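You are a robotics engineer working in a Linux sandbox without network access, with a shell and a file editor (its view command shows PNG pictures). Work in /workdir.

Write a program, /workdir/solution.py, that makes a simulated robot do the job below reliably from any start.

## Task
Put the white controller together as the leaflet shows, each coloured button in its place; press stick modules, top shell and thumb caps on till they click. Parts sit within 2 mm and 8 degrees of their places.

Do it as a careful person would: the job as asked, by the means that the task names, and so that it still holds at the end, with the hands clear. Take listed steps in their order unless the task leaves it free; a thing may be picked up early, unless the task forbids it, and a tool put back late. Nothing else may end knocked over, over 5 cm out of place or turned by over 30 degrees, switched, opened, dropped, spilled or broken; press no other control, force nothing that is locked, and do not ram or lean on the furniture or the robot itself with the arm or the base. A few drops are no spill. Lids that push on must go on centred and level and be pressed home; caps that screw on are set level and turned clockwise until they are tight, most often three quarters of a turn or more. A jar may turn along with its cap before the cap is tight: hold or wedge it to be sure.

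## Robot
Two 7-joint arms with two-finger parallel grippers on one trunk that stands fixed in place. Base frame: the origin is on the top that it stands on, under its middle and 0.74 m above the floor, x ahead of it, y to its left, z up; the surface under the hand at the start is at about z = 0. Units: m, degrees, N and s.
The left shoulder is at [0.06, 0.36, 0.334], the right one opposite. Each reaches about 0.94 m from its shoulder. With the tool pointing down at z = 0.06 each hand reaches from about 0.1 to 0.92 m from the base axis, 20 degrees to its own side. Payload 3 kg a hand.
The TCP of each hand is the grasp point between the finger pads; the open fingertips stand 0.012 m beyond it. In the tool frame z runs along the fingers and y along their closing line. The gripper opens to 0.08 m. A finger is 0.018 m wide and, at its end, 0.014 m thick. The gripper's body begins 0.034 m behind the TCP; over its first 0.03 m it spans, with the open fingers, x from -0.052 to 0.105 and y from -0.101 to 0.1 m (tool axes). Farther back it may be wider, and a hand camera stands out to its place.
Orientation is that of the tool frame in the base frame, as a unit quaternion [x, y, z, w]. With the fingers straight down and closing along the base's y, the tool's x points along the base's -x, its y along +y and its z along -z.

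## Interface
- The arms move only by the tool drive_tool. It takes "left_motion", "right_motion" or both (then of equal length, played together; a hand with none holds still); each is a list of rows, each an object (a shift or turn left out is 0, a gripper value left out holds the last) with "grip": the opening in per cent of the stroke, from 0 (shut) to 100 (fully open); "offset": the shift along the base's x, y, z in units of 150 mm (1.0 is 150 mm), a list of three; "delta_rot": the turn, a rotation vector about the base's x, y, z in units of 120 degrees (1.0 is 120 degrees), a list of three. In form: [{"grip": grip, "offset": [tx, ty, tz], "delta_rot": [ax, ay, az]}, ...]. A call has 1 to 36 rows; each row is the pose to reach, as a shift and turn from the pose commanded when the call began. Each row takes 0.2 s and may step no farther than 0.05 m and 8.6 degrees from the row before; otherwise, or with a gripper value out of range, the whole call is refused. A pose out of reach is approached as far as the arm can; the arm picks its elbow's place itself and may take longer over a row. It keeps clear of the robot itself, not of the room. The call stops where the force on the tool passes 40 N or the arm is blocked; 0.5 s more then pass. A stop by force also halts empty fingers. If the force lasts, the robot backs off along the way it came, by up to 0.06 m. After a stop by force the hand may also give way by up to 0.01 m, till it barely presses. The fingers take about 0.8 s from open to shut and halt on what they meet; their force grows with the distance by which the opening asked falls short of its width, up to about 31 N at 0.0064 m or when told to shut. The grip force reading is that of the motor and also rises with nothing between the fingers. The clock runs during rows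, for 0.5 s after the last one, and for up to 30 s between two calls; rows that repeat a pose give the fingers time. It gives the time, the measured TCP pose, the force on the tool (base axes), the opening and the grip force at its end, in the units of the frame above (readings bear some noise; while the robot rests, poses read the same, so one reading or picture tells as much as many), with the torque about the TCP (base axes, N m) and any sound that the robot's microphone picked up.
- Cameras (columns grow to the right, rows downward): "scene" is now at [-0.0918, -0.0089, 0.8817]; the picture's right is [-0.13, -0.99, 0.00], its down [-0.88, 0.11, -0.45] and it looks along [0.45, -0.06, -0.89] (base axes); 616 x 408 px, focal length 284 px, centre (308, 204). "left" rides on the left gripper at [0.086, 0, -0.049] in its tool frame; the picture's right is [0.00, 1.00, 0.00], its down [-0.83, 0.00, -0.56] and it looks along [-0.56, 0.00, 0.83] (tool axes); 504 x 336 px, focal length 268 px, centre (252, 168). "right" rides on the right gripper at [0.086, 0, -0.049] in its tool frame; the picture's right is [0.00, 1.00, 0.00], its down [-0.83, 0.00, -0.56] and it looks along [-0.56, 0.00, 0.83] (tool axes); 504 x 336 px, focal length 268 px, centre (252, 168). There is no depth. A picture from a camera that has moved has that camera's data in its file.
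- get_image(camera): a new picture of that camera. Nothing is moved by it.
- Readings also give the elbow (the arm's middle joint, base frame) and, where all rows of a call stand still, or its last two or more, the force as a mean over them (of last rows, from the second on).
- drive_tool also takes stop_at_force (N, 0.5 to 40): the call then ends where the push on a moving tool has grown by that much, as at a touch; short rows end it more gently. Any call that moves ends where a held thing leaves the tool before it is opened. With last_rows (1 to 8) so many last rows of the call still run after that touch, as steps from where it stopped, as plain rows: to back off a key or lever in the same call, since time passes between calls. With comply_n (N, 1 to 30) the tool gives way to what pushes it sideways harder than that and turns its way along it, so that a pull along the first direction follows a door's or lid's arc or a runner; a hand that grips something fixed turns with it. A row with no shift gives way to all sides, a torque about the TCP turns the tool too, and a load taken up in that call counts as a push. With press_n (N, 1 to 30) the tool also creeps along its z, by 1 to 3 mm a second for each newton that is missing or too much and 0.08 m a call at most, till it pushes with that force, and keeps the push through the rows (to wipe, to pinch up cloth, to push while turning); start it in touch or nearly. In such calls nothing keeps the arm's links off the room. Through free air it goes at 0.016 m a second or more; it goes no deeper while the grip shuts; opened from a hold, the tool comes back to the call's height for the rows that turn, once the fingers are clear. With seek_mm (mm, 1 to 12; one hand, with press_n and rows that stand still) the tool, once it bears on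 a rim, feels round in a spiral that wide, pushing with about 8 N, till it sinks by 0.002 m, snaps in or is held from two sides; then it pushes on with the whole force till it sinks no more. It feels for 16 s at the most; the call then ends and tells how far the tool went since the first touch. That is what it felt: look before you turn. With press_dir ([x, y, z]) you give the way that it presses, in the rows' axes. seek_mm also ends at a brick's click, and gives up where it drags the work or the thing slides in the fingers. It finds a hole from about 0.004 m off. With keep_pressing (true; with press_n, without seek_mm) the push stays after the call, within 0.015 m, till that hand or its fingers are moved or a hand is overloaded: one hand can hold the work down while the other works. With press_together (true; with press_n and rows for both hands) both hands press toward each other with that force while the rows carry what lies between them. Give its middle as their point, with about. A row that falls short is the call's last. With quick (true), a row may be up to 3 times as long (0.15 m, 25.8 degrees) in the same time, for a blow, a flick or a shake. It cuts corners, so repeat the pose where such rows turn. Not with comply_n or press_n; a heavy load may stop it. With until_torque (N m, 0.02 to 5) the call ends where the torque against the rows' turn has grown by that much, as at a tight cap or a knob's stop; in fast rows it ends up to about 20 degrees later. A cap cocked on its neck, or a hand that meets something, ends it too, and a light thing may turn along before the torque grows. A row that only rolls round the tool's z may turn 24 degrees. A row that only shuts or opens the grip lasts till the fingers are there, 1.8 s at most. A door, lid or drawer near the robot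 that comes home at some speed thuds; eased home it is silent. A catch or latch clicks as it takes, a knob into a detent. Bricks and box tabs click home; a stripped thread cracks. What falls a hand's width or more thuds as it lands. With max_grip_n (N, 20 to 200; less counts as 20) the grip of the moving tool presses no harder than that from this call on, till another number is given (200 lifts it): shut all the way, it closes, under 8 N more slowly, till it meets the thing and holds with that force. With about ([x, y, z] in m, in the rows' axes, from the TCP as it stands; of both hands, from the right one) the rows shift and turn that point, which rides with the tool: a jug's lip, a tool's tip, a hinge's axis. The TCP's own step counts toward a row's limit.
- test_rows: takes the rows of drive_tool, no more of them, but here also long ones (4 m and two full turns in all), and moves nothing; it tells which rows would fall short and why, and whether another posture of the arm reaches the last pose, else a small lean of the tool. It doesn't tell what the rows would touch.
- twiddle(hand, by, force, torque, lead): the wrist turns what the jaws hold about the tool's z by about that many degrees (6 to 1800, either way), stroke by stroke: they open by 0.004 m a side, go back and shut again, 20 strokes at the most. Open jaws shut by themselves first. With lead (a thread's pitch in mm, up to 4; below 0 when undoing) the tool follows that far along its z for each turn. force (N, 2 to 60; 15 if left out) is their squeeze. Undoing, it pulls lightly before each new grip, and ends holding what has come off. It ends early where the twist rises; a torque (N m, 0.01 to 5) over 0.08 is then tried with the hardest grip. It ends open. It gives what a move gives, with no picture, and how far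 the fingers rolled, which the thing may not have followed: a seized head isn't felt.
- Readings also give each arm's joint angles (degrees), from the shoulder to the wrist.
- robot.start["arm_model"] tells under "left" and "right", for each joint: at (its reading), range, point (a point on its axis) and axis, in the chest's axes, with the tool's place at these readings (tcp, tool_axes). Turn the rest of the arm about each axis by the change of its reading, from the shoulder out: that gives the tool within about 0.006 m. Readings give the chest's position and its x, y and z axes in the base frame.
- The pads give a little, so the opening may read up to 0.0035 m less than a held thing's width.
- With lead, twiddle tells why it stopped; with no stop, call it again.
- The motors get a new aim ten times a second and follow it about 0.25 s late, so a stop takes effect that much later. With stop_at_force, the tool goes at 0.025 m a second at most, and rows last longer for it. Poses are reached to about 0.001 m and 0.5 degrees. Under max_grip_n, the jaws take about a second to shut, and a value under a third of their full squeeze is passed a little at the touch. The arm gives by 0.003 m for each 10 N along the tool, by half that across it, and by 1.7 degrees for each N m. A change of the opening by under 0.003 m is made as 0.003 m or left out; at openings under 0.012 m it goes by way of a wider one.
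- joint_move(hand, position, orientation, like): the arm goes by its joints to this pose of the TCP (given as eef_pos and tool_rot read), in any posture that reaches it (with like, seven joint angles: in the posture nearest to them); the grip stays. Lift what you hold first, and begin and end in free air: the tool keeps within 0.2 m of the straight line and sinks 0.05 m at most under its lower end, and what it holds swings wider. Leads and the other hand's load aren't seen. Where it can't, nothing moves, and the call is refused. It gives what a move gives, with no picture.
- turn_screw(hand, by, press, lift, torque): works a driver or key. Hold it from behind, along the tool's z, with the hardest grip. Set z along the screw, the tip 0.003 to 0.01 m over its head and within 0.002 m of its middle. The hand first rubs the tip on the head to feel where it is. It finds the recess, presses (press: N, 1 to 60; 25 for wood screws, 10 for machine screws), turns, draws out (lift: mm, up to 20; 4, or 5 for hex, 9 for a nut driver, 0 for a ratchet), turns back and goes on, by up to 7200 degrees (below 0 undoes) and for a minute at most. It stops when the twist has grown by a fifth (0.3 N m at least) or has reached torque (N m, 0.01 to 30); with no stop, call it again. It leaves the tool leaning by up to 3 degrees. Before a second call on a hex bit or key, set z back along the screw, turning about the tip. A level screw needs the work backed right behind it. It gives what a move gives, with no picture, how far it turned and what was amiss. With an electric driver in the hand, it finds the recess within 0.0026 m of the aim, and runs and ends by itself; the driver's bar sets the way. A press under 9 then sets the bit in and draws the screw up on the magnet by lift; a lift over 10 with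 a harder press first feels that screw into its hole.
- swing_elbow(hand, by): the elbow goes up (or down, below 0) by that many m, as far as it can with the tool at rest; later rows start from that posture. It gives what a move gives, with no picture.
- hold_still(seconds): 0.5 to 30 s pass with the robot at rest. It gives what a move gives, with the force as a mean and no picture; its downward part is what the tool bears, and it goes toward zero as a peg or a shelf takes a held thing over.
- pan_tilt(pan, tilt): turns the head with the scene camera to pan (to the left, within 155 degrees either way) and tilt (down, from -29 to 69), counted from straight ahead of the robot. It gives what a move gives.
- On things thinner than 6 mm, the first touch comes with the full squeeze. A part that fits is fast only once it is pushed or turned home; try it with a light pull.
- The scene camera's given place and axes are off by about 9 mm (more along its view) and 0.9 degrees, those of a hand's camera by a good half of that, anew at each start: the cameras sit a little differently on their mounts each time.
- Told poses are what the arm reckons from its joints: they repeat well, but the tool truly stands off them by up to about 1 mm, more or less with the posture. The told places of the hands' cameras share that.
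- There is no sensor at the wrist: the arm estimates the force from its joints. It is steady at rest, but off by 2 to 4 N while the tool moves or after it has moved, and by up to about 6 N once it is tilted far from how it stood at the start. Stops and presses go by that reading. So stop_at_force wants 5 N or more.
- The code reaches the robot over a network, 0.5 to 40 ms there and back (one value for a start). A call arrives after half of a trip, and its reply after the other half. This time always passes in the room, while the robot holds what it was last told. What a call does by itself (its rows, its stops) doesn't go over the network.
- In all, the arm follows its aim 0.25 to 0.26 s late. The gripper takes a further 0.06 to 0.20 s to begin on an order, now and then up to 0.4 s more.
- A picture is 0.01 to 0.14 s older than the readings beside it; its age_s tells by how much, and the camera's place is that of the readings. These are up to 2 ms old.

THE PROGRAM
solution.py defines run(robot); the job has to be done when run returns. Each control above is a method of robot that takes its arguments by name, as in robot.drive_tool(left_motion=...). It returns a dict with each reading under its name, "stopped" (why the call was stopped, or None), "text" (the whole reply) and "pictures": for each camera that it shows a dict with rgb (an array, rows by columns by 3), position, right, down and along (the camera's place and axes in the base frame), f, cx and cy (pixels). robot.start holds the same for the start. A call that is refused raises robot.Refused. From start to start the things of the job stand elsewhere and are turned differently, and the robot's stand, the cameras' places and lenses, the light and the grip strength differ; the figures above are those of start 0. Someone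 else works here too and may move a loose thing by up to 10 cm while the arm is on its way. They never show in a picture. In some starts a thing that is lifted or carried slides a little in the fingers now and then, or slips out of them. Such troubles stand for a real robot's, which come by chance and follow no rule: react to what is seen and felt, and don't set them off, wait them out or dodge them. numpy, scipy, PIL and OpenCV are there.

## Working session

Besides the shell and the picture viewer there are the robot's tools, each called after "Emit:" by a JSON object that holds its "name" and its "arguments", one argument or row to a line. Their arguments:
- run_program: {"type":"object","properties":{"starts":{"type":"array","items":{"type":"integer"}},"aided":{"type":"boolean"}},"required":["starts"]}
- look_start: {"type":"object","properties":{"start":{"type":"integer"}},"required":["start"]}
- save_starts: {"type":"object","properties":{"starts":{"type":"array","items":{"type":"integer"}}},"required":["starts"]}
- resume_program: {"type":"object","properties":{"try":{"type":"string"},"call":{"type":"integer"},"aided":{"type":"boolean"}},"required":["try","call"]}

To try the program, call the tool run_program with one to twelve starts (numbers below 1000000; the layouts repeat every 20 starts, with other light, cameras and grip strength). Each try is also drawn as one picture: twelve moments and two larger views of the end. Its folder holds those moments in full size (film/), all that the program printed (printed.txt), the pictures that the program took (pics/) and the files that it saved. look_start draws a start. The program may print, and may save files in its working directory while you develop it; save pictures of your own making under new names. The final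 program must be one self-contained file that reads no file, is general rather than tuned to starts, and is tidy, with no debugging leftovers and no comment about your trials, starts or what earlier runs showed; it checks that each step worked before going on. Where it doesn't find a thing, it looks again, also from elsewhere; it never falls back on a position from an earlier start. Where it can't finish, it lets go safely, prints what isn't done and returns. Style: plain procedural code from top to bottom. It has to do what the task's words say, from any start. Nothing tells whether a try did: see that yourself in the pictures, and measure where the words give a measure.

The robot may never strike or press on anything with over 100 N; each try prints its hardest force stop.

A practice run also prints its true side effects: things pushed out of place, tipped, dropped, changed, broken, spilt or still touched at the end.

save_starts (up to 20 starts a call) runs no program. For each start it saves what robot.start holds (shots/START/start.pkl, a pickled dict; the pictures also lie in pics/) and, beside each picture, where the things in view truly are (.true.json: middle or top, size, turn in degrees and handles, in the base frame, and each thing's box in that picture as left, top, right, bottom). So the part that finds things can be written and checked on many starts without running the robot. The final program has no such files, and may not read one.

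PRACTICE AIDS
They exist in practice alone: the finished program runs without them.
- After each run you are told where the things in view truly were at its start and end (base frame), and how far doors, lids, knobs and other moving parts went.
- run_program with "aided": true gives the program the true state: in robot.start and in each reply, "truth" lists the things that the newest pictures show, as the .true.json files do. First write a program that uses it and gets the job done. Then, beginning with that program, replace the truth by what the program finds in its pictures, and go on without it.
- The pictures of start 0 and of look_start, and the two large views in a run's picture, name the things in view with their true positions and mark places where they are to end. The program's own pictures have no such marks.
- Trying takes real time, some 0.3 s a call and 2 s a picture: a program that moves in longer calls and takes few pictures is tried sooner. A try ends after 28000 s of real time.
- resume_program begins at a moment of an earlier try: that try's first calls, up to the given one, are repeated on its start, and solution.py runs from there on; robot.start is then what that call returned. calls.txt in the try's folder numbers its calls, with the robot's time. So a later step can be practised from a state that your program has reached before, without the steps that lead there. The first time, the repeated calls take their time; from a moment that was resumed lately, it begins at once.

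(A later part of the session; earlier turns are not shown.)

Emit:
{"name": "run_program", "arguments": {
  "starts": [100,101,102,103,104,105,106,107,108,109]
}}

```text
start 100: the program ran to its end; ended at 974 s after 606 calls; force stops 0; side effects: none; picture: runs/038_start100/film.png
truly, at the start (base frame, m): rumble motor middle [0.468, 0.047, 0.019], turned 63.0 degrees; rumble motor middle [0.399, -0.095, 0.019], turned -167.0 degrees; controller battery middle [0.454, -0.05, 0.011], turned -166.0 degrees; controller board middle [0.272, 0.227, 0.011], turned 129.0 degrees; button pad middle [0.482, -0.224, 0.009], turned -94.0 degrees; orange button middle [0.456, -0.118, 0.016], turned -125.0 degrees; direction pad middle [0.196, -0.236, 0.009], turned -86.0 degrees; stick module middle [0.3, -0.138, 0.015], turned -66.0 degrees; top shell middle [0.398, 0.21, 0.016], turned -90.0 degrees; controller leaflet middle [0.614, 0.052, 0.133], turned -87.0 degrees; work tray middle [0.345, 0.03, 0.008], turned -90.0 degrees; lower shell middle [0.316, 0.03, 0.017], turned -90.0 degrees
truly, at the end (base frame, m): controller board middle [0.339, 0.03, 0.022], turned -90.0 degrees; button pad middle [0.343, -0.012, 0.026], turned 0.0 degrees; teal button middle [0.343, 0.001, 0.033], turned -13.0 degrees; direction pad middle [0.343, 0.072, 0.032], turned 0.0 degrees; stick module middle [0.326, 0.015, 0.034], turned 90.0 degrees; stick module middle [0.326, 0.045, 0.034], turned 90.0 degrees; top shell middle [0.316, 0.03, 0.029], turned -90.0 degrees; thumb cap middle [0.326, 0.045, 0.046], turned 79.0 degrees; thumb cap middle [0.326, 0.015, 0.046], turned -88.0 degrees; seal tester lid middle [0.95, -0.291, 0.282], turned to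 -0.0 degrees (shut 0.0, open 100.0); seal tester middle [0.95, -0.296, 0.197], turned -180.0 degrees
truly, parts that move: seal tester lid turns from 0 (shut) to 100 (open) degrees: -0 at the start, -0 to -0 on the way, -0 at the end

start 101: the program ran to its end; ended at 822 s after 521 calls; force stops 0; side effects: none; picture: runs/038_start101/film.png
truly, at the start (base frame, m): rumble motor middle [0.411, -0.209, 0.019], turned -135.0 degrees; rumble motor middle [0.469, -0.02, 0.019], turned 50.0 degrees; controller battery middle [0.469, -0.274, 0.011], turned 41.0 degrees; controller board middle [0.273, 0.11, 0.011], turned -90.0 degrees; button pad middle [0.277, -0.406, 0.003], turned -101.0 degrees; direction pad middle [0.348, -0.424, 0.009], turned -78.0 degrees; top shell middle [0.398, 0.11, 0.016], turned -90.0 degrees; controller leaflet middle [0.613, -0.098, 0.133], turned -90.0 degrees; work tray middle [0.345, -0.07, 0.008], turned -90.0 degrees; lower shell middle [0.316, -0.07, 0.017], turned -90.0 degrees; seal tester lid middle [0.95, -0.391, 0.282], turned to -0.0 degrees (shut 0.0, open 100.0); seal tester middle [0.95, -0.396, 0.197], turned -180.0 degrees; phone middle [0.95, -0.1, 0.145], turned 87.0 degrees
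truly, at the end (base frame, m): controller board middle [0.337, -0.07, 0.022], turned -89.0 degrees; button pad middle [0.341, -0.112, 0.026], turned -89.0 degrees; teal button middle [0.341, -0.1, 0.033], turned -7.0 degrees; direction pad middle [0.34, -0.028, 0.032], turned -89.0 degrees; stick module middle [0.324, -0.055, 0.034], turned -89.0 degrees; stick module middle [0.324, -0.085, 0.034], turned -89.0 degrees; top shell middle [0.315, -0.071, 0.029], turned -89.0 degrees; thumb cap middle [0.324, -0.055, 0.046], turned -89.0 degrees; thumb cap middle [0.324, -0.085, 0.046], turned -78.0 degrees; seal tester power switch middle [0.855, -0.256, 0.198], turned to -12.0 degrees (shut -12.0, open 12.0); seal tester lid middle [0.95, -0.391, 0.282], turned to -0.0 degrees (shut 0.0, open 100.0); controller leaflet middle [0.613, -0.098, 0.133], turned -90.0 degrees; seal tester middle [0.95, -0.396, 0.197], turned -180.0 degrees; phone middle [0.95, -0.1, 0.145], turned 87.0 degrees
truly, parts that move: seal tester lid turns from 0 (shut) to 100 (open) degrees: -0 at the start, -0 to -0 on the way, -0 at the end; seal tester power switch turns from -12 (shut) to 12 (open) degrees: -12 at the start, -12 to -12 on the way, -12 at the end

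start 102: the program ran to its end; ended at 1081 s after 601 calls; force stops 0; side effects: none; picture: runs/038_start102/film.png
truly, at the start (base frame, m): rumble motor middle [0.45, -0.109, 0.019], turned -173.0 degrees; rumble motor middle [0.44, -0.036, 0.019], turned -70.0 degrees; controller battery middle [0.373, -0.112, 0.011], turned -90.0 degrees; controller board middle [0.273, 0.21, 0.011], turned -90.0 degrees; button pad middle [0.487, -0.226, 0.007], turned 36.0 degrees; yellow button middle [0.453, 0.049, 0.016], turned -23.0 degrees; orange button middle [0.487, 0.105, 0.009], turned 52.0 degrees; teal button middle [0.483, -0.092, 0.009], turned 76.0 degrees; direction pad middle [0.417, -0.295, 0.009], turned 23.0 degrees; top shell middle [0.398, 0.21, 0.016], turned -90.0 degrees; controller leaflet middle [0.609, 0.046, 0.133], turned -90.0 degrees; work tray middle [0.345, 0.03, 0.008], turned -90.0 degrees; lower shell middle [0.316, 0.03, 0.017], turned -90.0 degrees; seal tester lid middle [0.95, -0.291, 0.282], turned to -0.0 degrees (shut 0.0, open 100.0); seal tester middle [0.95, -0.296, 0.197], turned -180.0 degrees
truly, at the end (base frame, m): controller board middle [0.339, 0.031, 0.022], turned -89.0 degrees; teal button middle [0.342, 0.001, 0.033], turned -145.0 degrees; direction pad middle [0.342, 0.073, 0.032], turned 0.0 degrees; stick module middle [0.326, 0.015, 0.034], turned -179.0 degrees; stick module middle [0.325, 0.045, 0.034], turned -89.0 degrees; top shell middle [0.316, 0.03, 0.029], turned -89.0 degrees; thumb cap middle [0.325, 0.045, 0.046], turned -91.0 degrees; thumb cap middle [0.326, 0.015, 0.046], turned 5.0 degrees; seal tester lid middle [0.95, -0.291, 0.282], turned to -0.0 degrees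 (shut 0.0, open 100.0); seal tester middle [0.95, -0.296, 0.197], turned -180.0 degrees
truly, parts that move: seal tester lid turns from 0 (shut) to 100 (open) degrees: -0 at the start, -0 to -0 on the way, -0 at the end

start 103: the program ran to its end; ended at 779 s after 489 calls; force stops 0; side effects: none; picture: runs/038_start103/film.png
truly, at the start (base frame, m): rumble motor middle [0.454, 0.008, 0.019], turned -156.0 degrees; rumble motor middle [0.401, 0.06, 0.019], turned 18.0 degrees; controller battery middle [0.39, -0.149, 0.011], turned 25.0 degrees; controller board middle [0.295, 0.221, 0.011], turned -78.0 degrees; button pad middle [0.281, -0.248, 0.008], turned -35.0 degrees; teal button middle [0.463, 0.084, 0.016], turned 140.0 degrees; direction pad middle [0.457, -0.272, 0.009], turned 82.0 degrees; top shell middle [0.398, 0.21, 0.016], turned -90.0 degrees; controller leaflet middle [0.599, 0.065, 0.133], turned -92.0 degrees; work tray middle [0.345, 0.03, 0.008], turned -90.0 degrees; lower shell middle [0.316, 0.03, 0.017], turned -90.0 degrees; seal tester lid middle [0.95, -0.291, 0.282], turned to -0.0 degrees (shut 0.0, open 100.0)
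truly, at the end (base frame, m): controller board middle [0.339, 0.031, 0.022], turned -90.0 degrees; button pad middle [0.342, -0.012, 0.026], turned -89.0 degrees; teal button middle [0.342, 0.001, 0.033], turned 121.0 degrees; direction pad middle [0.343, 0.072, 0.032], turned 90.0 degrees; stick module middle [0.326, 0.046, 0.034], turned -91.0 degrees; stick module middle [0.326, 0.016, 0.034], turned -90.0 degrees; top shell middle [0.316, 0.03, 0.029], turned -90.0 degrees; thumb cap middle [0.326, 0.046, 0.046], turned -98.0 degrees; thumb cap middle [0.325, 0.016, 0.046], turned -103.0 degrees; seal tester lid middle [0.95, -0.291, 0.282], turned to -0.0 degrees (shut 0.0, open 100.0); seal tester middle [0.95, -0.296, 0.197], turned -180.0 degrees
truly, parts that move: seal tester lid turns from 0 (shut) to 100 (open) degrees: -0 at the start, -0 to -0 on the way, -0 at the end

start 104: the program ran to its end; ended at 900 s after 550 calls; force stops 0; side effects: none; picture: runs/038_start104/film.png
truly, at the start (base frame, m): rumble motor middle [0.499, -0.018, 0.01], turned -98.0 degrees; rumble motor middle [0.439, -0.007, 0.019], turned -162.0 degrees; controller battery middle [0.393, -0.096, 0.011], turned -36.0 degrees; controller board middle [0.259, 0.149, 0.011], turned -3.0 degrees; button pad middle [0.362, -0.225, 0.01], turned 29.0 degrees; yellow button middle [0.399, -0.04, 0.016], turned -65.0 degrees; teal button middle [0.43, 0.085, 0.016], turned 170.0 degrees; direction pad middle [0.485, -0.192, 0.013], turned 178.0 degrees; stick module middle [0.319, -0.076, 0.015], turned -169.0 degrees; top shell middle [0.397, 0.21, 0.016], turned -90.0 degrees; controller leaflet middle [0.608, 0.016, 0.133], turned -90.0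 degrees; work tray middle [0.345, 0.03, 0.008], turned -90.0 degrees; lower shell middle [0.316, 0.03, 0.017], turned -90.0 degrees
truly, at the end (base frame, m): controller board middle [0.339, 0.03, 0.022], turned -90.0 degrees; button pad middle [0.342, -0.013, 0.026], turned 1.0 degrees; teal button middle [0.343, 0.0, 0.033], turned -129.0 degrees; direction pad middle [0.343, 0.071, 0.032], turned 90.0 degrees; stick module middle [0.326, 0.045, 0.034], turned 90.0 degrees; stick module middle [0.326, 0.015, 0.034], turned 0.0 degrees; top shell middle [0.316, 0.029, 0.029], turned -90.0 degrees; thumb cap middle [0.326, 0.045, 0.046], turned 73.0 degrees; thumb cap middle [0.326, 0.015, 0.046], turned 100.0 degrees; seal tester lid middle [0.95, -0.291, 0.282], turned to -0.0 degrees (shut 0.0, open 100.0); seal tester middle [0.95, -0.296, 0.197], turned -180.0 degrees; controller leaflet middle [0.608, 0.016, 0.133], turned -90.0 degrees
truly, parts that move: seal tester lid turns from 0 (shut) to 100 (open) degrees: -0 at the start, -0 to -0 on the way, -0 at the end

start 105: the program ran to its end; ended at 922 s after 569 calls; force stops 0; side effects: none; picture: runs/038_start105/film.png
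truly, at the start (base frame, m): rumble motor middle [0.473, 0.055, 0.019], turned -139.0 degrees; controller battery middle [0.373, -0.112, 0.011], turned -90.0 degrees; controller board middle [0.273, 0.21, 0.011], turned -90.0 degrees; button pad middle [0.279, -0.212, 0.01], turned 123.0 degrees; direction pad middle [0.3, -0.321, 0.009], turned -3.0 degrees; top shell middle [0.398, 0.21, 0.016], turned -90.0 degrees; controller leaflet middle [0.618, 0.034, 0.133], turned -89.0 degrees; seal tester lid middle [0.95, -0.291, 0.282], turned to -0.0 degrees (shut 0.0, open 100.0); seal tester middle [0.95, -0.296, 0.197], turned -180.0 degrees; phone middle [0.95, 0.0, 0.145], turned 87.0 degrees; brush top drawer middle [0.98, -0.115, -0.014], slid to 0.0 (shut 0.0, open 0.38)
truly, at the end (base frame, m): controller board middle [0.339, 0.03, 0.022], turned -90.0 degrees; teal button middle [0.342, 0.001, 0.033], turned -8.0 degrees; direction pad middle [0.343, 0.072, 0.032], turned 0.0 degrees; stick module middle [0.326, 0.045, 0.034], turned -90.0 degrees; stick module middle [0.326, 0.015, 0.034], turned -90.0 degrees; top shell middle [0.316, 0.03, 0.029], turned -90.0 degrees; thumb cap middle [0.326, 0.045, 0.046], turned -97.0 degrees; thumb cap middle [0.326, 0.015, 0.046], turned -71.0 degrees; seal tester lid middle [0.95, -0.291, 0.282], turned to -0.0 degrees (shut 0.0, open 100.0); seal tester middle [0.95, -0.296, 0.197], turned -180.0 degrees
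truly, parts that move: seal tester lid turns from 0 (shut) to 100 (open) degrees: -0 at the start, -0 to -0 on the way, -0 at the end; brush top drawer slides from 0 (shut) to 380 (open) mm: 0 at the start, 0 to 0 on the way, 0 at the end

start 106: the program ran to its end; ended at 914 s after 559 calls; force stops 0; side effects: none; picture: runs/038_start106/film.png
truly, at the start (base frame, m): rumble motor middle [0.426, 0.088, 0.019], turned 107.0 degrees; rumble motor middle [0.504, -0.017, 0.01], turned -94.0 degrees; controller battery middle [0.373, -0.112, 0.011], turned -90.0 degrees; controller board middle [0.273, 0.21, 0.011], turned -90.0 degrees; button pad middle [0.222, -0.289, 0.003], turned -150.0 degrees; yellow button middle [0.489, 0.229, 0.009], turned -21.0 degrees; direction pad middle [0.163, -0.251, 0.009], turned 176.0 degrees; stick module middle [0.324, -0.078, 0.015], turned -150.0 degrees; stick module middle [0.294, -0.164, 0.015], turned -120.0 degrees; top shell middle [0.398, 0.21, 0.016], turned -90.0 degrees; thumb cap middle [0.257, -0.1, 0.014], turned -90.0 degrees; thumb cap middle [0.257, -0.15, 0.014], turned -90.0 degrees; seal tester power switch middle [0.855, -0.156, 0.198], turned to -12.0 degrees (shut -12.0, open 12.0); controller leaflet middle [0.616, -0.014, 0.133], turned -91.0 degrees; seal tester middle [0.95, -0.296, 0.197], turned -180.0 degrees; phone middle [0.95, 0.0, 0.145], turned 87.0 degrees
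truly, at the end (base frame, m): controller board middle [0.339, 0.029, 0.022], turned -90.0 degrees; teal button middle [0.342, -0.001, 0.033], turned -138.0 degrees; direction pad middle [0.342, 0.071, 0.032], turned -180.0 degrees; stick module middle [0.325, 0.044, 0.034], turned 0.0 degrees; stick module middle [0.325, 0.014, 0.034], turned -90.0 degrees; top shell middle [0.315, 0.029, 0.029], turned -89.0 degrees; thumb cap middle [0.325, 0.044, 0.046], turned -92.0 degrees; thumb cap middle [0.325, 0.014, 0.046], turned -76.0 degrees; seal tester lid middle [0.95, -0.291, 0.282], turned to -0.0 degrees (shut 0.0, open 100.0); seal tester middle [0.95, -0.296, 0.197], turned -180.0 degrees; controller leaflet middle [0.616, -0.014, 0.133], turned -91.0 degrees
truly, parts that move: seal tester power switch turns from -12 (shut) to 12 (open) degrees: -12 at the start, -12 to -12 on the way, -12 at the end; seal tester lid turns from 0 (shut) to 100 (open) degrees: -0 at the start, -0 to -0 on the way, -0 at the end

start 107: the program ran to its end; ended at 883 s after 534 calls; force stops 0; side effects: none; picture: runs/038_start107/film.png
truly, at the start (base frame, m): rumble motor middle [0.435, -0.156, 0.019], turned -4.0 degrees; rumble motor middle [0.486, -0.135, 0.012], turned 176.0 degrees; controller battery middle [0.373, -0.112, 0.011], turned -90.0 degrees; controller board middle [0.266, 0.191, 0.011], turned 52.0 degrees; button pad middle [0.399, -0.208, 0.01], turned -157.0 degrees; orange button middle [0.486, -0.049, 0.009], turned 24.0 degrees; direction pad middle [0.308, -0.251, 0.013], turned 114.0 degrees; stick module middle [0.313, -0.1, 0.018], turned -90.0 degrees; stick module middle [0.313, -0.15, 0.018], turned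 -90.0 degrees; top shell middle [0.397, 0.21, 0.016], turned -90.0 degrees; seal tester power switch middle [0.855, -0.155, 0.198], turned to -12.0 degrees (shut -12.0, open 12.0); controller leaflet middle [0.615, -0.005, 0.133], turned -88.0 degrees; seal tester lid middle [0.95, -0.291, 0.282], turned to -0.0 degrees (shut 0.0, open 100.0); seal tester middle [0.95, -0.296, 0.197], turned -180.0 degrees
truly, at the end (base frame, m): controller board middle [0.339, 0.03, 0.022], turned -91.0 degrees; teal button middle [0.342, 0.001, 0.033], turned -11.0 degrees; direction pad middle [0.343, 0.072, 0.032], turned 89.0 degrees; stick module middle [0.326, 0.046, 0.034], turned -91.0 degrees; stick module middle [0.325, 0.016, 0.034], turned -92.0 degrees; top shell middle [0.316, 0.03, 0.029], turned -90.0 degrees; thumb cap middle [0.326, 0.046, 0.046], turned 179.0 degrees; thumb cap middle [0.325, 0.016, 0.046], turned -62.0 degrees; seal tester lid middle [0.95, -0.291, 0.282], turned to -0.0 degrees (shut 0.0, open 100.0); seal tester middle [0.95, -0.296, 0.197], turned -180.0 degrees; controller leaflet middle [0.615, -0.005, 0.133], turned -88.0 degrees
truly, parts that move: seal tester power switch turns from -12 (shut) to 12 (open) degrees: -12 at the start, -12 to -12 on the way, -12 at the end; seal tester lid turns from 0 (shut) to 100 (open) degrees: -0 at the start, -0 to -0 on the way, -0 at the end

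start 108: the program ran to its end; ended at 874 s after 537 calls; force stops 1, the hardest at 40 N; side effects: none; picture: runs/038_start108/film.png
truly, at the start (base frame, m): rumble motor middle [0.417, -0.154, 0.019], turned 96.0 degrees; rumble motor middle [0.395, 0.05, 0.019], turned 126.0 degrees; controller battery middle [0.474, -0.162, 0.011], turned 50.0 degrees; controller board middle [0.273, 0.21, 0.011], turned -90.0 degrees; button pad middle [0.247, -0.239, 0.01], turned -133.0 degrees; teal button middle [0.42, 0.094, 0.016], turned 6.0 degrees; direction pad middle [0.499, -0.258, 0.009], turned -27.0 degrees; stick module middle [0.305, -0.087, 0.015], turned -176.0 degrees; stick module middle [0.313, -0.15, 0.018], turned -90.0 degrees; top shell middle [0.407, 0.239, 0.016], turned 85.0 degrees; seal tester power switch middle [0.855, -0.155, 0.198], turned to -12.0 degrees (shut -12.0, open 12.0); controller leaflet middle [0.621, 0.056, 0.133], turned -89.0 degrees; lower shell middle [0.316, 0.03, 0.017], turned -90.0 degrees; work tray middle [0.345, 0.03, 0.008], turned -90.0 degrees; seal tester lid middle [0.95, -0.291, 0.282], turned to -0.0 degrees (shut 0.0, open 100.0)
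truly, at the end (base frame, m): controller board middle [0.339, 0.031, 0.022], turned -90.0 degrees; teal button middle [0.343, 0.002, 0.033], turned 52.0 degrees; direction pad middle [0.343, 0.073, 0.032], turned -90.0 degrees; stick module middle [0.326, 0.016, 0.034], turned 90.0 degrees; stick module middle [0.326, 0.046, 0.034], turned -90.0 degrees; top shell middle [0.316, 0.03, 0.029], turned -89.0 degrees; thumb cap middle [0.326, 0.046, 0.046], turned -92.0 degrees; thumb cap middle [0.326, 0.016, 0.046], turned -74.0 degrees; seal tester lid middle [0.95, -0.291, 0.282], turned to -0.0 degrees (shut 0.0, open 100.0); seal tester middle [0.95, -0.296, 0.197], turned -180.0 degrees
truly, parts that move: seal tester power switch turns from -12 (shut) to 12 (open) degrees: -12 at the start, -12 to -12 on the way, -12 at the end; seal tester lid turns from 0 (shut) to 100 (open) degrees: -0 at the start, -0 to -0 on the way, -0 at the end

start 109: the program ran to its end; ended at 758 s after 476 calls; force stops 0; side effects: none; picture: runs/038_start109/film.png
truly, at the start (base frame, m): rumble motor middle [0.411, 0.103, 0.019], turned -50.0 degrees; rumble motor middle [0.454, -0.123, 0.019], turned 92.0 degrees; controller battery middle [0.373, -0.112, 0.011], turned -90.0 degrees; controller board middle [0.273, 0.21, 0.011], turned -90.0 degrees; button pad middle [0.264, -0.331, 0.003], turned 14.0 degrees; teal button middle [0.473, 0.06, 0.016], turned 45.0 degrees; direction pad middle [0.385, -0.213, 0.016], turned -20.0 degrees; stick module middle [0.313, -0.1, 0.018], turned -90.0 degrees; stick module middle [0.313, -0.15, 0.018], turned -90.0 degrees; top shell middle [0.405, 0.213, 0.016], turned 12.0 degrees; thumb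 cap middle [0.257, -0.076, 0.014], turned 176.0 degrees; thumb cap middle [0.272, -0.159, 0.014], turned 14.0 degrees; seal tester power switch middle [0.855, -0.156, 0.198], turned to -12.0 degrees (shut -12.0, open 12.0); seal tester test button middle [0.9, -0.157, 0.198], slid to -0.0 (shut 0.0, open 0.003); controller leaflet middle [0.61, 0.03, 0.133], turned -90.0 degrees; seal tester middle [0.95, -0.296, 0.197], turned -180.0 degrees
truly, at the end (base frame, m): controller board middle [0.339, 0.029, 0.022], turned -89.0 degrees; teal button middle [0.343, 0.0, 0.033], turned 31.0 degrees; direction pad middle [0.341, 0.071, 0.032], turned 1.0 degrees; stick module middle [0.325, 0.044, 0.034], turned -88.0 degrees; stick module middle [0.326, 0.014, 0.034], turned -179.0 degrees; top shell middle [0.316, 0.029, 0.029], turned -89.0 degrees; thumb cap middle [0.325, 0.044, 0.046], turned 178.0 degrees; thumb cap middle [0.326, 0.014, 0.046], turned 47.0 degrees; seal tester lid middle [0.95, -0.291, 0.282], turned to -0.0 degrees (shut 0.0, open 100.0); seal tester middle [0.95, -0.296, 0.197], turned -180.0 degrees
truly, parts that move: seal tester power switch turns from -12 (shut) to 12 (open) degrees: -12 at the start, -12 to -12 on the way, -12 at the end; seal tester test button slides from 0 (shut) to 3 (open) mm: -0 at the start, -0 to -0 on the way, -0 at the end; seal tester lid turns from 0 (shut) to 100 (open) degrees: -0 at the start, -0 to -0 on the way, -0 at the end
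```

```bash
cd /workdir; for s in 100 101 102 103 104 105 106 107 108 109; do echo "$s: $(cat runs/038_start$s/printed.txt | head -5)"; done; ls runs/038_start100; ls runs/038_start100/pics | wc -l; ls runs/038_start100/pics | head -8; ls runs/038_start100/film; head -c 1500 runs/038_start100/calls.txt; cat v.py | head -40
```

```text
100: 
101: 
102: 
103: 
104: 
105: 
106: 
107: 
108: 
109: 
calls.txt
film
film.png
pics
printed.txt
solution.py
306
000_left.json
000_left.png
000_right.json
000_right.png
000_scene.json
000_scene.png
010_right.json
010_right.png
00_0s.png
01_37s.png
02_61s.png
03_123s.png
04_179s.png
05_228s.png
06_323s.png
07_405s.png
08_563s.png
09_774s.png
10_864s.png
11_974s.png
1 1.4 s drive_tool
2 2.3 s drive_tool
3 3.0 s drive_tool
4 5.0 s joint_move
5 5.8 s drive_tool
6 6.5 s drive_tool
7 8.8 s joint_move
8 9.5 s drive_tool
9 9.5 s get_image
10 10.2 s drive_tool
11 11.5 s joint_move
12 12.2 s drive_tool
13 12.2 s get_image
14 12.9 s drive_tool
15 14.3 s joint_move
16 15.1 s drive_tool
17 15.1 s get_image
18 15.8 s drive_tool
19 18.6 s joint_move
20 20.1 s drive_tool
21 20.8 s drive_tool
22 22.9 s joint_move
23 23.6 s drive_tool
24 23.6 s get_image
25 24.4 s drive_tool
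26 25.8 s joint_move
27 26.5 s drive_tool
28 26.5 s get_image
29 37.1 s drive_tool
30 40.4 s joint_move
31 41.1 s drive_tool
32 41.1 s get_image
33 43.5 s drive_tool
34 43.5 s get_image
35 46.8 s drive_tool
36 46.8 s get_image
37 49.4 s drive_tool
38 49.4 s get_image
39 52.5 s drive_tool
40 52.5 s get_image
41 55.4 s drive_tool
42 59.5 s joint_move
43 60.2 s drive_tool
44 60.2 s get_image
45 61.0 s drive_tool
46 63.1 s joint_move
47 63.8 s drive_tool
48 63.8 s get_image
49 66.0 s drive_tool
50 68.0 s joint_move
51 68.7 s drive_tool
52 68.7 s get_image
53 69.5 s drive_tool
54 72.2 s joint_move
55 72.9 s drive_tool
56 73.6 s drive_tool
57 77.2 s joint_move
58 78.0 s drive_tool
59 78.0 s get_image
60 80.3 s drive_tool
61 80.3 s get_image
62 83.8 s drive_tool
63 83.8 s get_image
64 86.4 s drive_tool
65 86.4 s get_image
66 87.3 s drive_tool
67 90.2 s joint_move
68 91.1 s drive_tool
69 91.1 s get_image
70 122.8 s drive_tool
71 122.8 s get_image
72 126.5 s drive_tool
73 126.5 s get_image
7from dev import *
import sys
def show(items,name,n=3,k=2,g=0.7):
    ims=[]
    for p in items:
        v=restore(p); im=up(gam(v.rgb,g),k).copy()
        if OV:
          for t in state.things:
            pose=v.told@t.held if t is state.load else t.pose
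            i,px,_=visible_edges(t.kind.shape,inv(camera_of(v))@pose,v)
            for u,w in px[::2]: cv2.circle(im,(int(round((u+.5)*k-.5)),int(round((w+.5)*k-.5))),0,(255,0,0),-1)
        im=np.ascontiguousarray(im[::-1,::-1]); cv2.putText(im,'%s #%d'%(p['name'],p['call']),(5,20),0,0.6,(255,255,0),2); ims.append(im)
    save(name,grid(ims,n))
OV=True
if __name__=='__main__':
    run,k=sys.argv[1],float(sys.argv[2]); items=[]
    for a in sys.argv[3:]:
        if a=='-': OV=False; continue
        s,c=a.split(':'); P=P_(run,int(s)); items+=[min(P,key=lambda p:abs(p['call']-int(x))) for x in c.split(',')]
    show(items,'v.png',2 if k>1.3 else 3,k)
```

```bash
cd /workdir && sed -n 1000,1480p solution.py
```

```text
def obstacles(*ignored):
    """Points on everything that the hand must keep off, apart from the floor."""
    clouds = [points_of(thing) for thing in state.things if thing not in (*ignored, state.load)]
    edge = np.array([(u, v, 0) for u in np.arange(-270, 271, 3) for v in (-130, 130)]
                    + [(u, v, 0) for v in np.arange(-130, 131, 3) for u in (-270, 270)]) + TRAY_MIDDLE
    pegs = [(*point, 7) for peg in TRAY_PEGS for point in circle(4, *peg)[::4]]
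    clouds += [apply(state.base, edge), apply(state.base, pegs)]
    if state.leaflet is not None:
        sheet = [(x, y, 3) for x in np.arange(-212, 213, 8) for y in np.arange(0, 310, 8)]
        sides = [(x, y, z) for x in (-212, 212) for y in np.arange(0, 310, 8) for z in range(-140, 0, 10)]
        clouds.append(apply(state.leaflet, sheet + sides))
    return np.vstack(clouds)


def blocks_with_load(gap):
    if state.load is None:
        return hand_blocks(gap)
    points = apply(state.load.held, state.load.kind.shape.sparse)
    return np.vstack([hand_blocks(gap), [(points.min(0), points.max(0))]])


def room(tool, blocks, cloud):
    """The least distance of the blocks from the cloud and the robot's body, up to 20 mm; heights, being better known,
    count threefold."""
    def beyond(points):
        return np.maximum(blocks[:, None, 0] - points, points - blocks[:, None, 1])

    corners = apply(tool, corners_of(blocks))
    if (corners[:, 2] - floor_at(corners)).min() < 0.4 or abs(apply(inv(state.base), corners)[:, 0]).max() > 560:
        return -1.0
    body = apply(inv(tool), shoulder('left' if tool[1, 3] > 0 else 'right') - np.outer(range(0, 340, 10), (0, 0, 1)))
    from_body = norm(np.maximum(beyond(body), 0), axis=2).min() - BODY_RADIUS
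    local = apply(inv(tool), cloud)
    outside = beyond(local[((local > blocks[:, 0].min(0) - 20) & (local < blocks[:, 1].max(0) + 20)).all(1)])
    distances = norm(np.maximum(outside, 0) * [1, 1, 3], axis=2) + np.minimum(outside.max(2), 0)
    return min(distances.min(initial=20.0), from_body)


def strain(hand, tool):
    """A cost that grows as the arm nears its limits, at this pose or in lifting the tool from it; infinite beyond."""
    spares = []
    for pose in (tool, frame((0, 0, 60)) @ tool):
        wrist, elbow, (_, _, _, bend, twist, fold, roll) = joints_for(hand, pose)
        from_mast = min(norm(wrist[:2]) - 120, norm(apply(pose, (0, 0, -WRIST))[:2]) - 105)
        from_wall = 25 + SIDE[hand] * (shoulder(hand) - elbow)[1]
        from_ends = 470 - abs(apply(inv(state.base), wrist)[0])
        spares.append([from_wall / 1.5, from_ends, from_mast / 2, (wrist[2] - 100) / 2, bend - 30, 2 * (170 - bend),
                       100 - abs(twist), fold + 24, 150 - abs(roll + 45)])
    spare = np.min(spares, 0)
    return 6 * np.exp(-spare / 12).sum() if spare.min() > 0 else np.inf


def posture_trouble(hand, angles):
    """A cost for an arm that is near its limits, and for a right elbow that stands out toward the wall."""
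    outward = shoulder('right')[1] - arm_at(hand, angles)[2][3, 1]
    return np.clip(5 - leeway(hand, angles), 0, 5) + max(0, outward - 22) / 10


def pose_cost(hand, tool, gap, cloud):
    """A cost for strain, for being near the cloud and for being like a pose that has failed before."""
    cost = strain(hand, tool)
    distance = room(tool, hand_blocks(gap), cloud) if cost < np.inf else 0
    if distance < 0.4:
        return np.inf
    changes = [inv(pose) @ tool for other, pose in state.failed if other == hand]
    failures = sum(norm(change[:3, 3]) < 18 and norm(rotvec_of(change)) < 20 for change in changes)
    return cost + 10 / distance + 8 * failures


def taking_cost(plan, cloud):
    """The cost of the plan's tool pose; infinite if the fingers, in closing, would catch something else."""
    cost = pose_cost(plan.hand, plan.tool, plan.gap, cloud)
    return cost if cost < np.inf and room(plan.tool, hand_blocks(plan.width + 1), cloud) > 0 else np.inf


def change_cost(hand, tool):
    """A small cost for changing hands or turning the tool."""
    return norm(rotvec_of(inv(state.aim[hand]) @ tool)) / 90 if hand == state.hand else 2.5


def cheapest(options, finish, slack=1.0):
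    """Of options (cost, ...), the plan with the least cost; finish(...) gives the further cost and the plan."""
    least, best = np.inf, None
    for cost, *option in sorted(options, key=lambda option: option[0]):
        if cost + slack >= least:
            break
        further, plan = finish(*option)
        if cost + further < least:
            least, best = cost + further, plan
    return least, best


# ---------------------------------------------------------------- choosing grips

def seat_pose(seat):
    """Where the seat is; what carries it is taken to stand upright at its own seat's height."""
    if seat.parent is None:
        return state.things[0].pose @ seat.pose
    carrier = seat.parent.filled.pose
    ideal = seat_pose(seat.parent)
    turn = wrap(yaw_of(carrier) - yaw_of(ideal), seat.parent.kind.period)
    return flat(*carrier[:2, 3], ideal[2, 3], yaw_of(ideal) + turn) @ seat.pose


def squared(thing, seat):
    """Of the turns with which the part fits its seat, the one nearest to how it lies."""
    return flat(0, 0, 0, round(yaw_of(inv(seat_pose(seat)) @ thing.pose) / thing.kind.period) * thing.kind.period)


def lies_in(thing, seat):
    """True if the part lies much as it should in the seat, though perhaps not all the way down."""
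    off = inv(seat_pose(seat) @ squared(thing, seat)) @ thing.pose
    return norm(off[:2, 3]) < 3 and off[2, 3] < thing.kind.entry and tilt_of(off) < 10 and abs(yaw_of(off)) < 8


def carrier_of(seat):
    return seat.parent.filled if seat.parent else state.things[0]


def carried_by(carrier):
    """The part of the assembly and all that sits on it."""
    seats = [seat for seat in state.seats if seat.filled and carrier_of(seat) is carrier]
    return [carrier] + [thing for seat in seats for thing in carried_by(seat.filled)]


def hold_at(turn, offset, tip):
    """The tool's pose in a part's frame for a grip from above."""
    return flat(0, 0, 0, turn - 90) @ tool_at((offset, 0, tip + 12), 0)


def easiest_hold(hand, seat):
    tools = [seat_pose(seat) @ hold_at(turn, 0, seat.kind.tips[0]) for turn, _, _ in seat.kind.grips]
    return min(tools, key=partial(strain, hand))


def plan_insertion(thing, seat):
    """A grip from above with which the part can be both taken and put in its seat, or None."""
    kind, cloud = thing.kind, obstacles(thing)
    if tilt_of(thing.pose) > kind.patch[2] / 2.5:
        return None
    level = flat(*thing.pose[:3, 3], yaw_of(thing.pose))
    options = []
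    for hand, tip, offset in product(SIDE, kind.tips, kind.offsets):
        holds = [(turn, width, hold_at(turn, offset, tip)) for turn, width, _ in kind.grips]
        placings = {turn: pose_cost(hand, seat_pose(seat) @ hold, width + 5, cloud) for turn, width, hold in holds}
        for turn, width, hold in holds:
            placing, other = min((cost + abs(wrap(other + yaw_of(seat_pose(seat)) - turn - yaw_of(level))) / 300, other)
                                 for other, cost in placings.items() if (other - turn) % kind.period == 0)
            cost = placing + change_cost(hand, level @ hold) + kind.tips.index(tip) + 0.4 * (offset != kind.offsets[0])
            plan = dict(hand=hand, thing=thing, width=width, tool=level @ hold, held=inv(hold),
                        turn=flat(0, 0, 0, other - turn), way=None)
            options += [(cost + extra, Record(gap=width + play, **plan)) for play, extra in ((10, 0), (5, 1.5))]
    return cheapest(options, lambda plan: (taking_cost(plan, cloud), plan))[1]


def righting(kind, held):
    """A cost, the lean at which to put a part down so that it ends as upright as can be, and how far it must fall."""
    pitch = np.degrees(np.arctan2(*(DOWN @ held)[[0, 2], 2]))
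    choices = []
    for tilt in {*kind.tilts, *(-tilt for tilt in kind.tilts)}:
        final = np.clip(wrap(tilt - pitch), *LEANS)
        rest = abs(wrap(pitch + final - tilt))
        if rest < (10 if kind.shape.size[0] < 10 else 22):
            tool = tool_at((0, 0, 0), 0, final)
            fall = max(0, lowest(tool @ held, kind.shape.sparse) - lowest(tool, corners_of(hand_blocks(0))) + 0.8)
            choices.append((abs(tilt) / 3 + (rest / 11) ** 2 + fall ** 2 / 4 + (final / 45) ** 2, final, fall))
    return min(choices, default=(np.inf, 0.0, 0.0))


def rough_holds(thing):
    """Grips for a part in any pose, the tool leaning or not: cost, tool pose, the part's pose in the tool, width."""
    kind = thing.kind
    half, low, high = kind.patch
    patch = np.array(list(product(np.linspace(-half, half, 1 + min(int(half), 6)), [0], np.linspace(low, high, 12))))
    leans, lifts = (-32, -22, -11, 0, 13, 26, 39, 51), (1.2, 3, 5.5, 8.8, 11.5)
    is_round = len(kind.grips) > 4
    for turn, width, place in [*kind.grips[::2 if is_round and tilt_of(thing.pose) < 7 else 1], *kind.spare]:
        grip = flat(0, 0, 0, turn - 90) @ flat(place, 0)
        square = thing.pose @ grip
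        slope, yaw = np.degrees(np.arctan2(square[2, 1], norm(square[:2, 1]))), heading(square[:3, 1]) - 90
        if abs(slope) > (8 if is_round else 25):
            continue
        levelled = nudged(square, np.r_[0, 0, 0, apply(flat(0, 0, 0, yaw), (-slope, 0, 0))], patch.mean(0))
        centre, bottom = apply(levelled, patch.mean(0)), points_of(thing)[:, 2].min()
        faces = [apply(levelled, patch)] + [apply(square, patch + (0, side * width / 2, 0)) for side in (-1, 1)]
        for lean, along, lift in product(leans, range(-14, 15, 2), lifts):
            height = bottom + lift + 12 * np.cos(np.radians(lean)) + 9 * abs(np.sin(np.radians(lean)))
            tool = flat(*centre[:2], height, yaw) @ tool_at((along, 0, 0), 0, lean)
            x, _, z = np.moveaxis(apply(inv(tool), faces), -1, 0)
            bite = ((abs(x) < 8.3) & (z < 11.3) & (z > -7)).mean(1).min()
            if bite > 0.2:
                held = inv(tool) @ levelled @ inv(grip)
                cost = 1.2 / bite + abs(slope) / 8 + (lean / 45) ** 2 + abs(place) / 4 + righting(kind, held)[0]
                yield cost, tool, held, width, lean


def free_spots(thing):
    """Places on the tray for putting a part down, each with a cost for being crowded or far; and what is in the way."""
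    spots = apply(state.base, [(u, v, 0) for u in range(-240, 241, 20) for v in range(-100, 111, 20)])
    cloud = obstacles(thing)
    clutter = cKDTree(cloud[(cloud[:, 2] > state.base[2, 3] + 1) & (cloud[:, 2] < 80), :2])
    half = thing.kind.shape.size[:2].min() / 2
    free = clutter.query(spots[:, :2])[0] - half
    inside = (TRAY_SIZE[:2] / 2 - abs(apply(inv(state.base), spots) - TRAY_MIDDLE)[:, :2]).min(1) - half
    costs = 90 / np.clip(free, 1, 70) + norm(spots - middle_of(thing), axis=1) / 200
    return [(cost, spot) for cost, spot, ok in zip(costs, spots, (free > 10) & (inside > 14)) if ok], clutter


def plan_put_down(hand, thing, held, gap, places, cloud):
    """The cost and the tool pose for putting a held part down at a free place; if it is to lie, where it can be raised.
    A large part is turned toward the way it is to go in."""
    def finish(tool, spot):
        points = apply(tool @ held, np.vstack([shape.inside, shape.sparse[::4]]))
        free = clutter.query(points[:, :2])[0].min()
        if free < 8 or floor_at(points).min() < state.base[2, 3]:
            return np.inf, tool
        cost = pose_cost(hand, frame((0, 0, 0.5)) @ tool, gap, cloud) + max(0, 2 - free / 10)
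        if cost < np.inf and tilt_of(tool @ held) > 45:
            lies = heading((tool @ held)[:3, 2])
            cost += min(pose_cost(other, tool_at(spot + (0, 0, 18), lies + flip, lean), gap + 15, cloud)
                        for other in SIDE for flip, lean in zip((180, 0), LEANS))
        return cost, tool

    shape, (spots, clutter), options = thing.kind.shape, places, []
    _, lean, fall = righting(thing.kind, held)
    for yaw in range(0, 360, 30):
        tool = tool_at((0, 0, 0), yaw, lean)
        points = apply(tool @ held, shape.sparse)
        foot = np.r_[points.mean(0)[:2], points[:, 2].min() - fall]
        askew = abs(yaw_of(inv(state.base) @ tool @ held)) / 40 if shape.radius > 40 else 0
        options += [(cost + askew, frame(spot - foot) @ tool, spot) for cost, spot in spots]
    return cheapest(options, finish)


def plan_move(thing, *ignored):
    """A grip with which the part can be taken and put down at a free place, upright if that can be done, or None."""
    cloud, places, put_downs = obstacles(thing, *ignored), free_spots(thing), {}

    def finish(plan, key):
        cost = taking_cost(plan, cloud)
        if cost < np.inf and key not in put_downs:
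            put_downs[key] = plan_put_down(plan.hand, thing, plan.held, plan.gap, places, cloud)[0]
        return cost + put_downs.get(key, np.inf) - 4, plan

    options, arms = [], {}
    for cost, tool, held, width, lean in rough_holds(thing):
        for hand in SIDE if cost < np.inf else ():
            key = hand, lean, round(yaw_of(tool @ DOWN))
            if key not in arms:
                arms[key] = strain(hand, tool) < np.inf and change_cost(hand, tool) + 4
            plan = dict(hand=hand, thing=thing, width=width, tool=tool, held=held, turn=None, way=None)
            options += [(cost + arms[key] + extra, Record(gap=width + play, **plan), key)
                        for play, extra in ((10, 0), (5, 1.5)) if arms[key]]
    return cheapest(options, finish)[1]


def finger_behind(points, cloud, aside, length, half):
    """The lowest place from which a fingertip of that length and half width can push the points along x without
    meeting the cloud: the x of its face and the height of its end. None if there is no such place."""
    x, y, z = (points - (0, aside, 0)).T
    lane = cloud[abs(cloud[:, 1] - aside) < half + 1]
    for tip in np.arange(z.min() + 1, z[abs(y) < half - 2].max(initial=0) - 2, 0.5):
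        face = x[(z > tip) & (abs(y) < half)].min() - 1.5
        if not ((lane[:, 0] > face - length - 0.8) & (lane[:, 0] < face + 30) & (lane[:, 2] > tip - 0.6)).any():
            return face, tip
    return None


def plan_push(thing):
    """A stroke with which one finger moves the part toward free room, from behind it or else on top of it; or None."""
    def finish(plan):
        poses = (frame(share * plan.way) @ plan.tool for share in (0, 0.33, 0.67, 1))
        costs = [pose_cost(plan.hand, pose, plan.gap, cloud) for pose in poses]
        return np.mean(costs) / 2 if room(plan.tool, hand_blocks(plan.gap), points) > 0 else np.inf, plan

    points, cloud, clutter, options = points_of(thing), obstacles(thing), free_spots(thing)[1], []
    fingers = [(turn, 14, 9, 35, 0) for turn in (90, -90)] + [(180, 18, 7, -9, across) for across in (42, -42)]
    for yaw in range(0, 360, 20):
        along, local = flat(*middle_of(thing)[:2], 0, yaw), inv(thing.pose)
        way, own, others = 30 * along[:3, 0], apply(inv(along), points), apply(inv(along), cloud)
        blocking = hidden(thing.kind.shape, apply(local, cloud), apply(local, -1e4 * way), 30.0).sum()
        crowding = 15 - np.minimum(clutter.query((points + way)[:, :2])[0], 15).mean()
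        cost = 4 * np.log1p(blocking) + crowding / 2 + (state.base[2, 3] - floor_at(points + way)).mean()
        top = own[norm(own[:, :2], axis=1) < 17, 2].max(initial=middle_of(thing)[2]) + 0.5
        for (turn, length, half, ahead, across), aside in product(fingers, (0, 4, -4, 8, -8)):
            behind = finger_behind(own, others, aside, length, half)
            face, tip = behind or (length / 2 + 3, top)
            tool = along @ tool_at((face + ahead, aside + across, tip + 12), turn)
            extra = abs(aside) / 4 + (10 / (own[:, 2].max() - tip) if behind else 12)
            plan = dict(thing=thing, gap=70, tool=tool, way=way, on_top=not behind)
            options += [(cost + extra + change_cost(hand, tool), Record(hand=hand, **plan))
                        for hand in SIDE if strain(hand, tool) < np.inf]
    return cheapest(options, finish)[1]


def wanted_for(seat):
    """The loose parts that fit the seat, the one looked at last or else the nearest first."""
    things = [thing for thing in state.things if not thing.seated and thing.kind is seat.kind]
    place = seat_pose(seat)[:3, 3]
    return sorted(things, key=lambda thing: norm(middle_of(thing) - place) * (thing is not state.inspected))


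def choose_plan(seat):
    """What to do next for the seat: put a part in, move one to where that can be done, or move its neighbour away.
    A part that lies on the assembly is moved off it before all else."""
    for thing in filter(is_stray, wanted_for(seat)):
        return plan_move(thing) or plan_insertion(thing, seat)
    for thing in wanted_for(seat):
        plan = plan_insertion(thing, seat) or plan_move(thing)
        if plan:
            return plan
    for thing in wanted_for(seat):
        others = [other for other in state.things if not other.seated and other is not thing]
        neighbours = sorted(others, key=lambda other: norm(middle_of(other) - middle_of(thing)))[:3]
        for alone, other in product((True, False), neighbours):
            plan = plan_move(thing, *[other] if alone else neighbours) and plan_move(other)
            if plan:
                return plan
    return None


# ---------------------------------------------------------------- travelling and looking

def raised(hand, pose, height):
    return frame((0, 0, max(0, height - lowest(pose, corners_of(blocks_with_load(opening(hand))))))) @ pose


def at_ease(hand, pose):
    """An upright tool pose near this one, well within reach and well away from the leaflet."""
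    numbers = tool_numbers(hand, pose)
    local = apply(inv(state.base), numbers[:3])
    span = (apply(state.base, (local[0], min(local[1], 50), 0)) - shoulder(hand))[:2]
    position = np.r_[shoulder(hand)[:2] + unit(span) * np.clip(norm(span), 420, 680), 130]
    middle = easy_yaw(hand, position)
    return tool_at(position, np.clip(numbers[6], middle - 135, middle + 135))


def ways_to(hand, goal):
    """Ways up, across and down to the goal: a cost, the poses, and the leg that is gone by the joints, if any."""
    start = state.aim[hand]
    height = 8 + max([points_of(thing)[:, 2].max() for thing in state.things if thing is not state.load] + [35])
    by_joints = 1.0 if state.load else -1.5 if max(start[2, 3], goal[2, 3]) > HIGH else 0.5
    crossings = ((0, None), (50, None), (35, 2), (80, 2), (130, 2))
    ends = [[pose, at_ease(hand, pose)] if pose[2, 3] < HIGH else [pose] for pose in (start, goal)]
    for first, last, (rise, leg) in product(*ends, crossings):
        cost = rise / 100 + 0.35 * (first is not start) + 0.35 * (last is not goal) + (by_joints if leg else 0)
        yield cost, [start] + [raised(hand, pose, height + rise) for pose in (start, first, last, goal)] + [goal], leg


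def way_trouble(hand, way, leg, blocks, cloud):
    """A cost for coming near things or the arm's limits on the way, and for an elbow that has strayed at its end."""
    angles, trouble = joint_angles(hand), 0.0
    for k, (first, last) in enumerate(zip(way, way[1:])):
        if k == leg:
            end = follow(hand, joints_for(hand, last)[2], last)
            postures = np.linspace(angles, end, 3 + int(abs(end - angles).max() / 6))[1:]
            poses = [arm_at(hand, posture)[0] for posture in postures]
        else:
            poses = [] if np.allclose(first, last, atol=0.01) else way_between(hand, first, last, 25)
            postures = postures_along(hand, angles, poses)
        for angles, pose in zip(postures, poses):
            trouble += posture_trouble(hand, angles)
            if 0 < k < 4:
                trouble += 3 * max(0, 1 - room(pose, blocks, cloud) / (15 if k == leg else 6))
    return trouble + max(0, abs(angles[2]) - 15) / 10


def glide(hand, way, grip):
    """Go through the poses, pausing at each. True if the tool got to the last one."""
    poses = []
    for first, last in zip([state.aim[hand]] + way, way):
        if not np.allclose(first, last, atol=0.01):
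            poses += way_between(hand, first, last, 25 if state.load else 40) + [last]
    return drive(hand, poses + way[-1:], grip)


def travel(hand, goal, grip=None):
    """Go to the goal by the clearest way; the jaws go to grip once the hand has risen. True if the tool got there."""
    cloud, blocks = obstacles(), blocks_with_load(max(opening(hand), grip or 0))
    cost, (way, leg) = cheapest(ways_to(hand, goal), lambda *way: (way_trouble(hand, *way, blocks, cloud), way), 0.1)
    rise_first = grip is not None and abs(grip - opening(hand)) > 2 and way[1][2, 3] > way[0][2, 3]
    clear = not rise_first or glide(hand, way[1:2], None)
    if leg and clear:
        clear = glide(hand, way[1:leg + 1], grip) and (swing(hand, way[leg + 1]) or not state.reading.get('stopped'))
    arrived = clear and glide(hand, way[leg + 1 if leg else 1:], grip)
    if not arrived and (not state.load or holding(hand)):
        state.failed.append((hand, goal))
    return arrived


def park(hand):
    goal = tool_at((500, 420, 420) if hand == 'left' else (640, -270, 420), -45 * SIDE[hand])
    if not (travel(hand, goal, 80) or travel(hand, goal, 80) or swing(hand, goal)):
        raise Stuck('the ' + hand + ' arm could not be drawn back')


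def use(hand):
    if state.hand != hand:
        park(state.hand)
    state.hand = hand


def look(hand, target, yaw, lean, distance):
    use(hand)
    travel(hand, viewing_pose(target, yaw, lean, distance), 80)
    return photo(hand)


def two_views(hand, pose, lift, grip=None):
    """Pictures from beside and above the tool pose and from straight above it; None if the hand did not get there."""
    near, cloud, gap = frame((0, 0, lift)) @ pose, obstacles(), max(opening(hand), grip or 0)
    steps = apply(flat(0, 0, 0, tool_numbers(hand, pose)[6]),
                  [(40, 0, 28), (15, 35, 28), (15, -35, 28), (-15, 30, 28), (-15, -30, 28), (0, 0, 40)])
    limit = max(8, pose_cost(hand, near, 0, cloud) + 2)
    far = min((frame(step) @ near for step in steps), key=lambda far: max(pose_cost(hand, far, gap, cloud), limit))
    if travel(hand, far, grip):
        first = photo(hand)
        if move(hand, frame((0, 0, 28)) @ near, near, step=15, rest=2, stop_at_force=10):
            return [first, photo(hand)]
    if not state.load or holding(hand):
        state.failed.append((hand, pose))
    return None


def survey(variant):
    """Pictures of the whole table from above; each variant takes them from other places."""
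    x, y = ((350, 0), (300, 60), (385, -60), (290, -30))[variant % 4]
    rows = {'right': (-320, -190, -60), 'left': (210, 70)}
    return [look(hand, (max(x, 350 if abs(row) > 300 else 0), row + y, 7), -90 * SIDE[hand], 30, 270)
            for hand in sorted(SIDE, key=lambda hand: hand != state.hand) for row in rows[hand]]


def close_views():
    """Pictures of the assembly from three sides."""
    target = apply(state.things[0].pose, (0, -13, 15))
    return [look(state.hand, target, -yaw * SIDE[state.hand], lean, 160) for yaw, lean in ((0, 0), (90, 30), (170, 0))]


def open_seats():
    return [seat for seat in state.seats if not seat.filled]


def find_loose_parts(views, close=()):
    """Find all the parts that are still to be put in; if the one wanted next is not clearly on the table, it may have
    fallen onto the assembly, which the close views show."""
    wanted, seated = [seat.kind for seat in open_seats()], seated_things()
    found = find_parts(views, wanted, seated)
    state.things, state.inspected = seated + found, None
    for some, share in ((close, 1), (close[:2], 0.8), (close[1:], 0.8)):
        if some and sum(thing.kind is wanted[0] and thing.score > 0.42 for thing in found) < wanted.count(wanted[0]):
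            stray = find_stray(wanted[0], some)
            if stray.score * share > 0.28:
                stray.score *= share * doubt_of(stray)
                others = [thing for thing in found if thing.kind is not stray.kind]
                found = others + best_apart([thing for thing in found if thing not in others] + [stray], wanted, [])
                state.things = seated + found


def inspect(plan):
    """Look closely at the part that the plan is to take. False if it is not there, or something is in the way."""
    hand, thing, shape = plan.hand, plan.thing, plan.thing.kind.shape
    use(hand)
    state.inspected = None
    tips, heights = lowest(plan.tool, corners_of(hand_blocks(plan.gap))), points_of(thing)[:, 2]
    views = two_views(hand, plan.tool, heights.max() + max(0, state.base[2, 3] - heights.min()) + 8 - tips, plan.gap)
    if not views:
        return not state.reading.get('stopped')
    if is_stray(thing):
        seen = match_anyhow(thing.kind, views, middle_of(thing), 6, [thing.pose])
    else:
        seen = match_at(thing.kind, views, middle_of(thing), 12, 1.0 if shape.radius < 40 else 2.0, [thing.pose])
    if seen.score < 0.27:
        state.refuted.append(thing)
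        return False
    if thing.kind.name.endswith(' button'):
        seen.pose = right_way_round(thing.kind, views, seen.pose)
    thing.pose, state.inspected = seen.pose, thing
    if tilt_of(seen.pose) < 0.1:
        pose = fit_pose(shape, views, seen.pose, [1, 1, 1.2, 0, 0, 8], SLOWLY)[0]
        thing.pose = with_true_turn(thing.kind, views, flat(*pose[:2, 3], seen.pose[2, 3], yaw_of(pose)))
    return True
```

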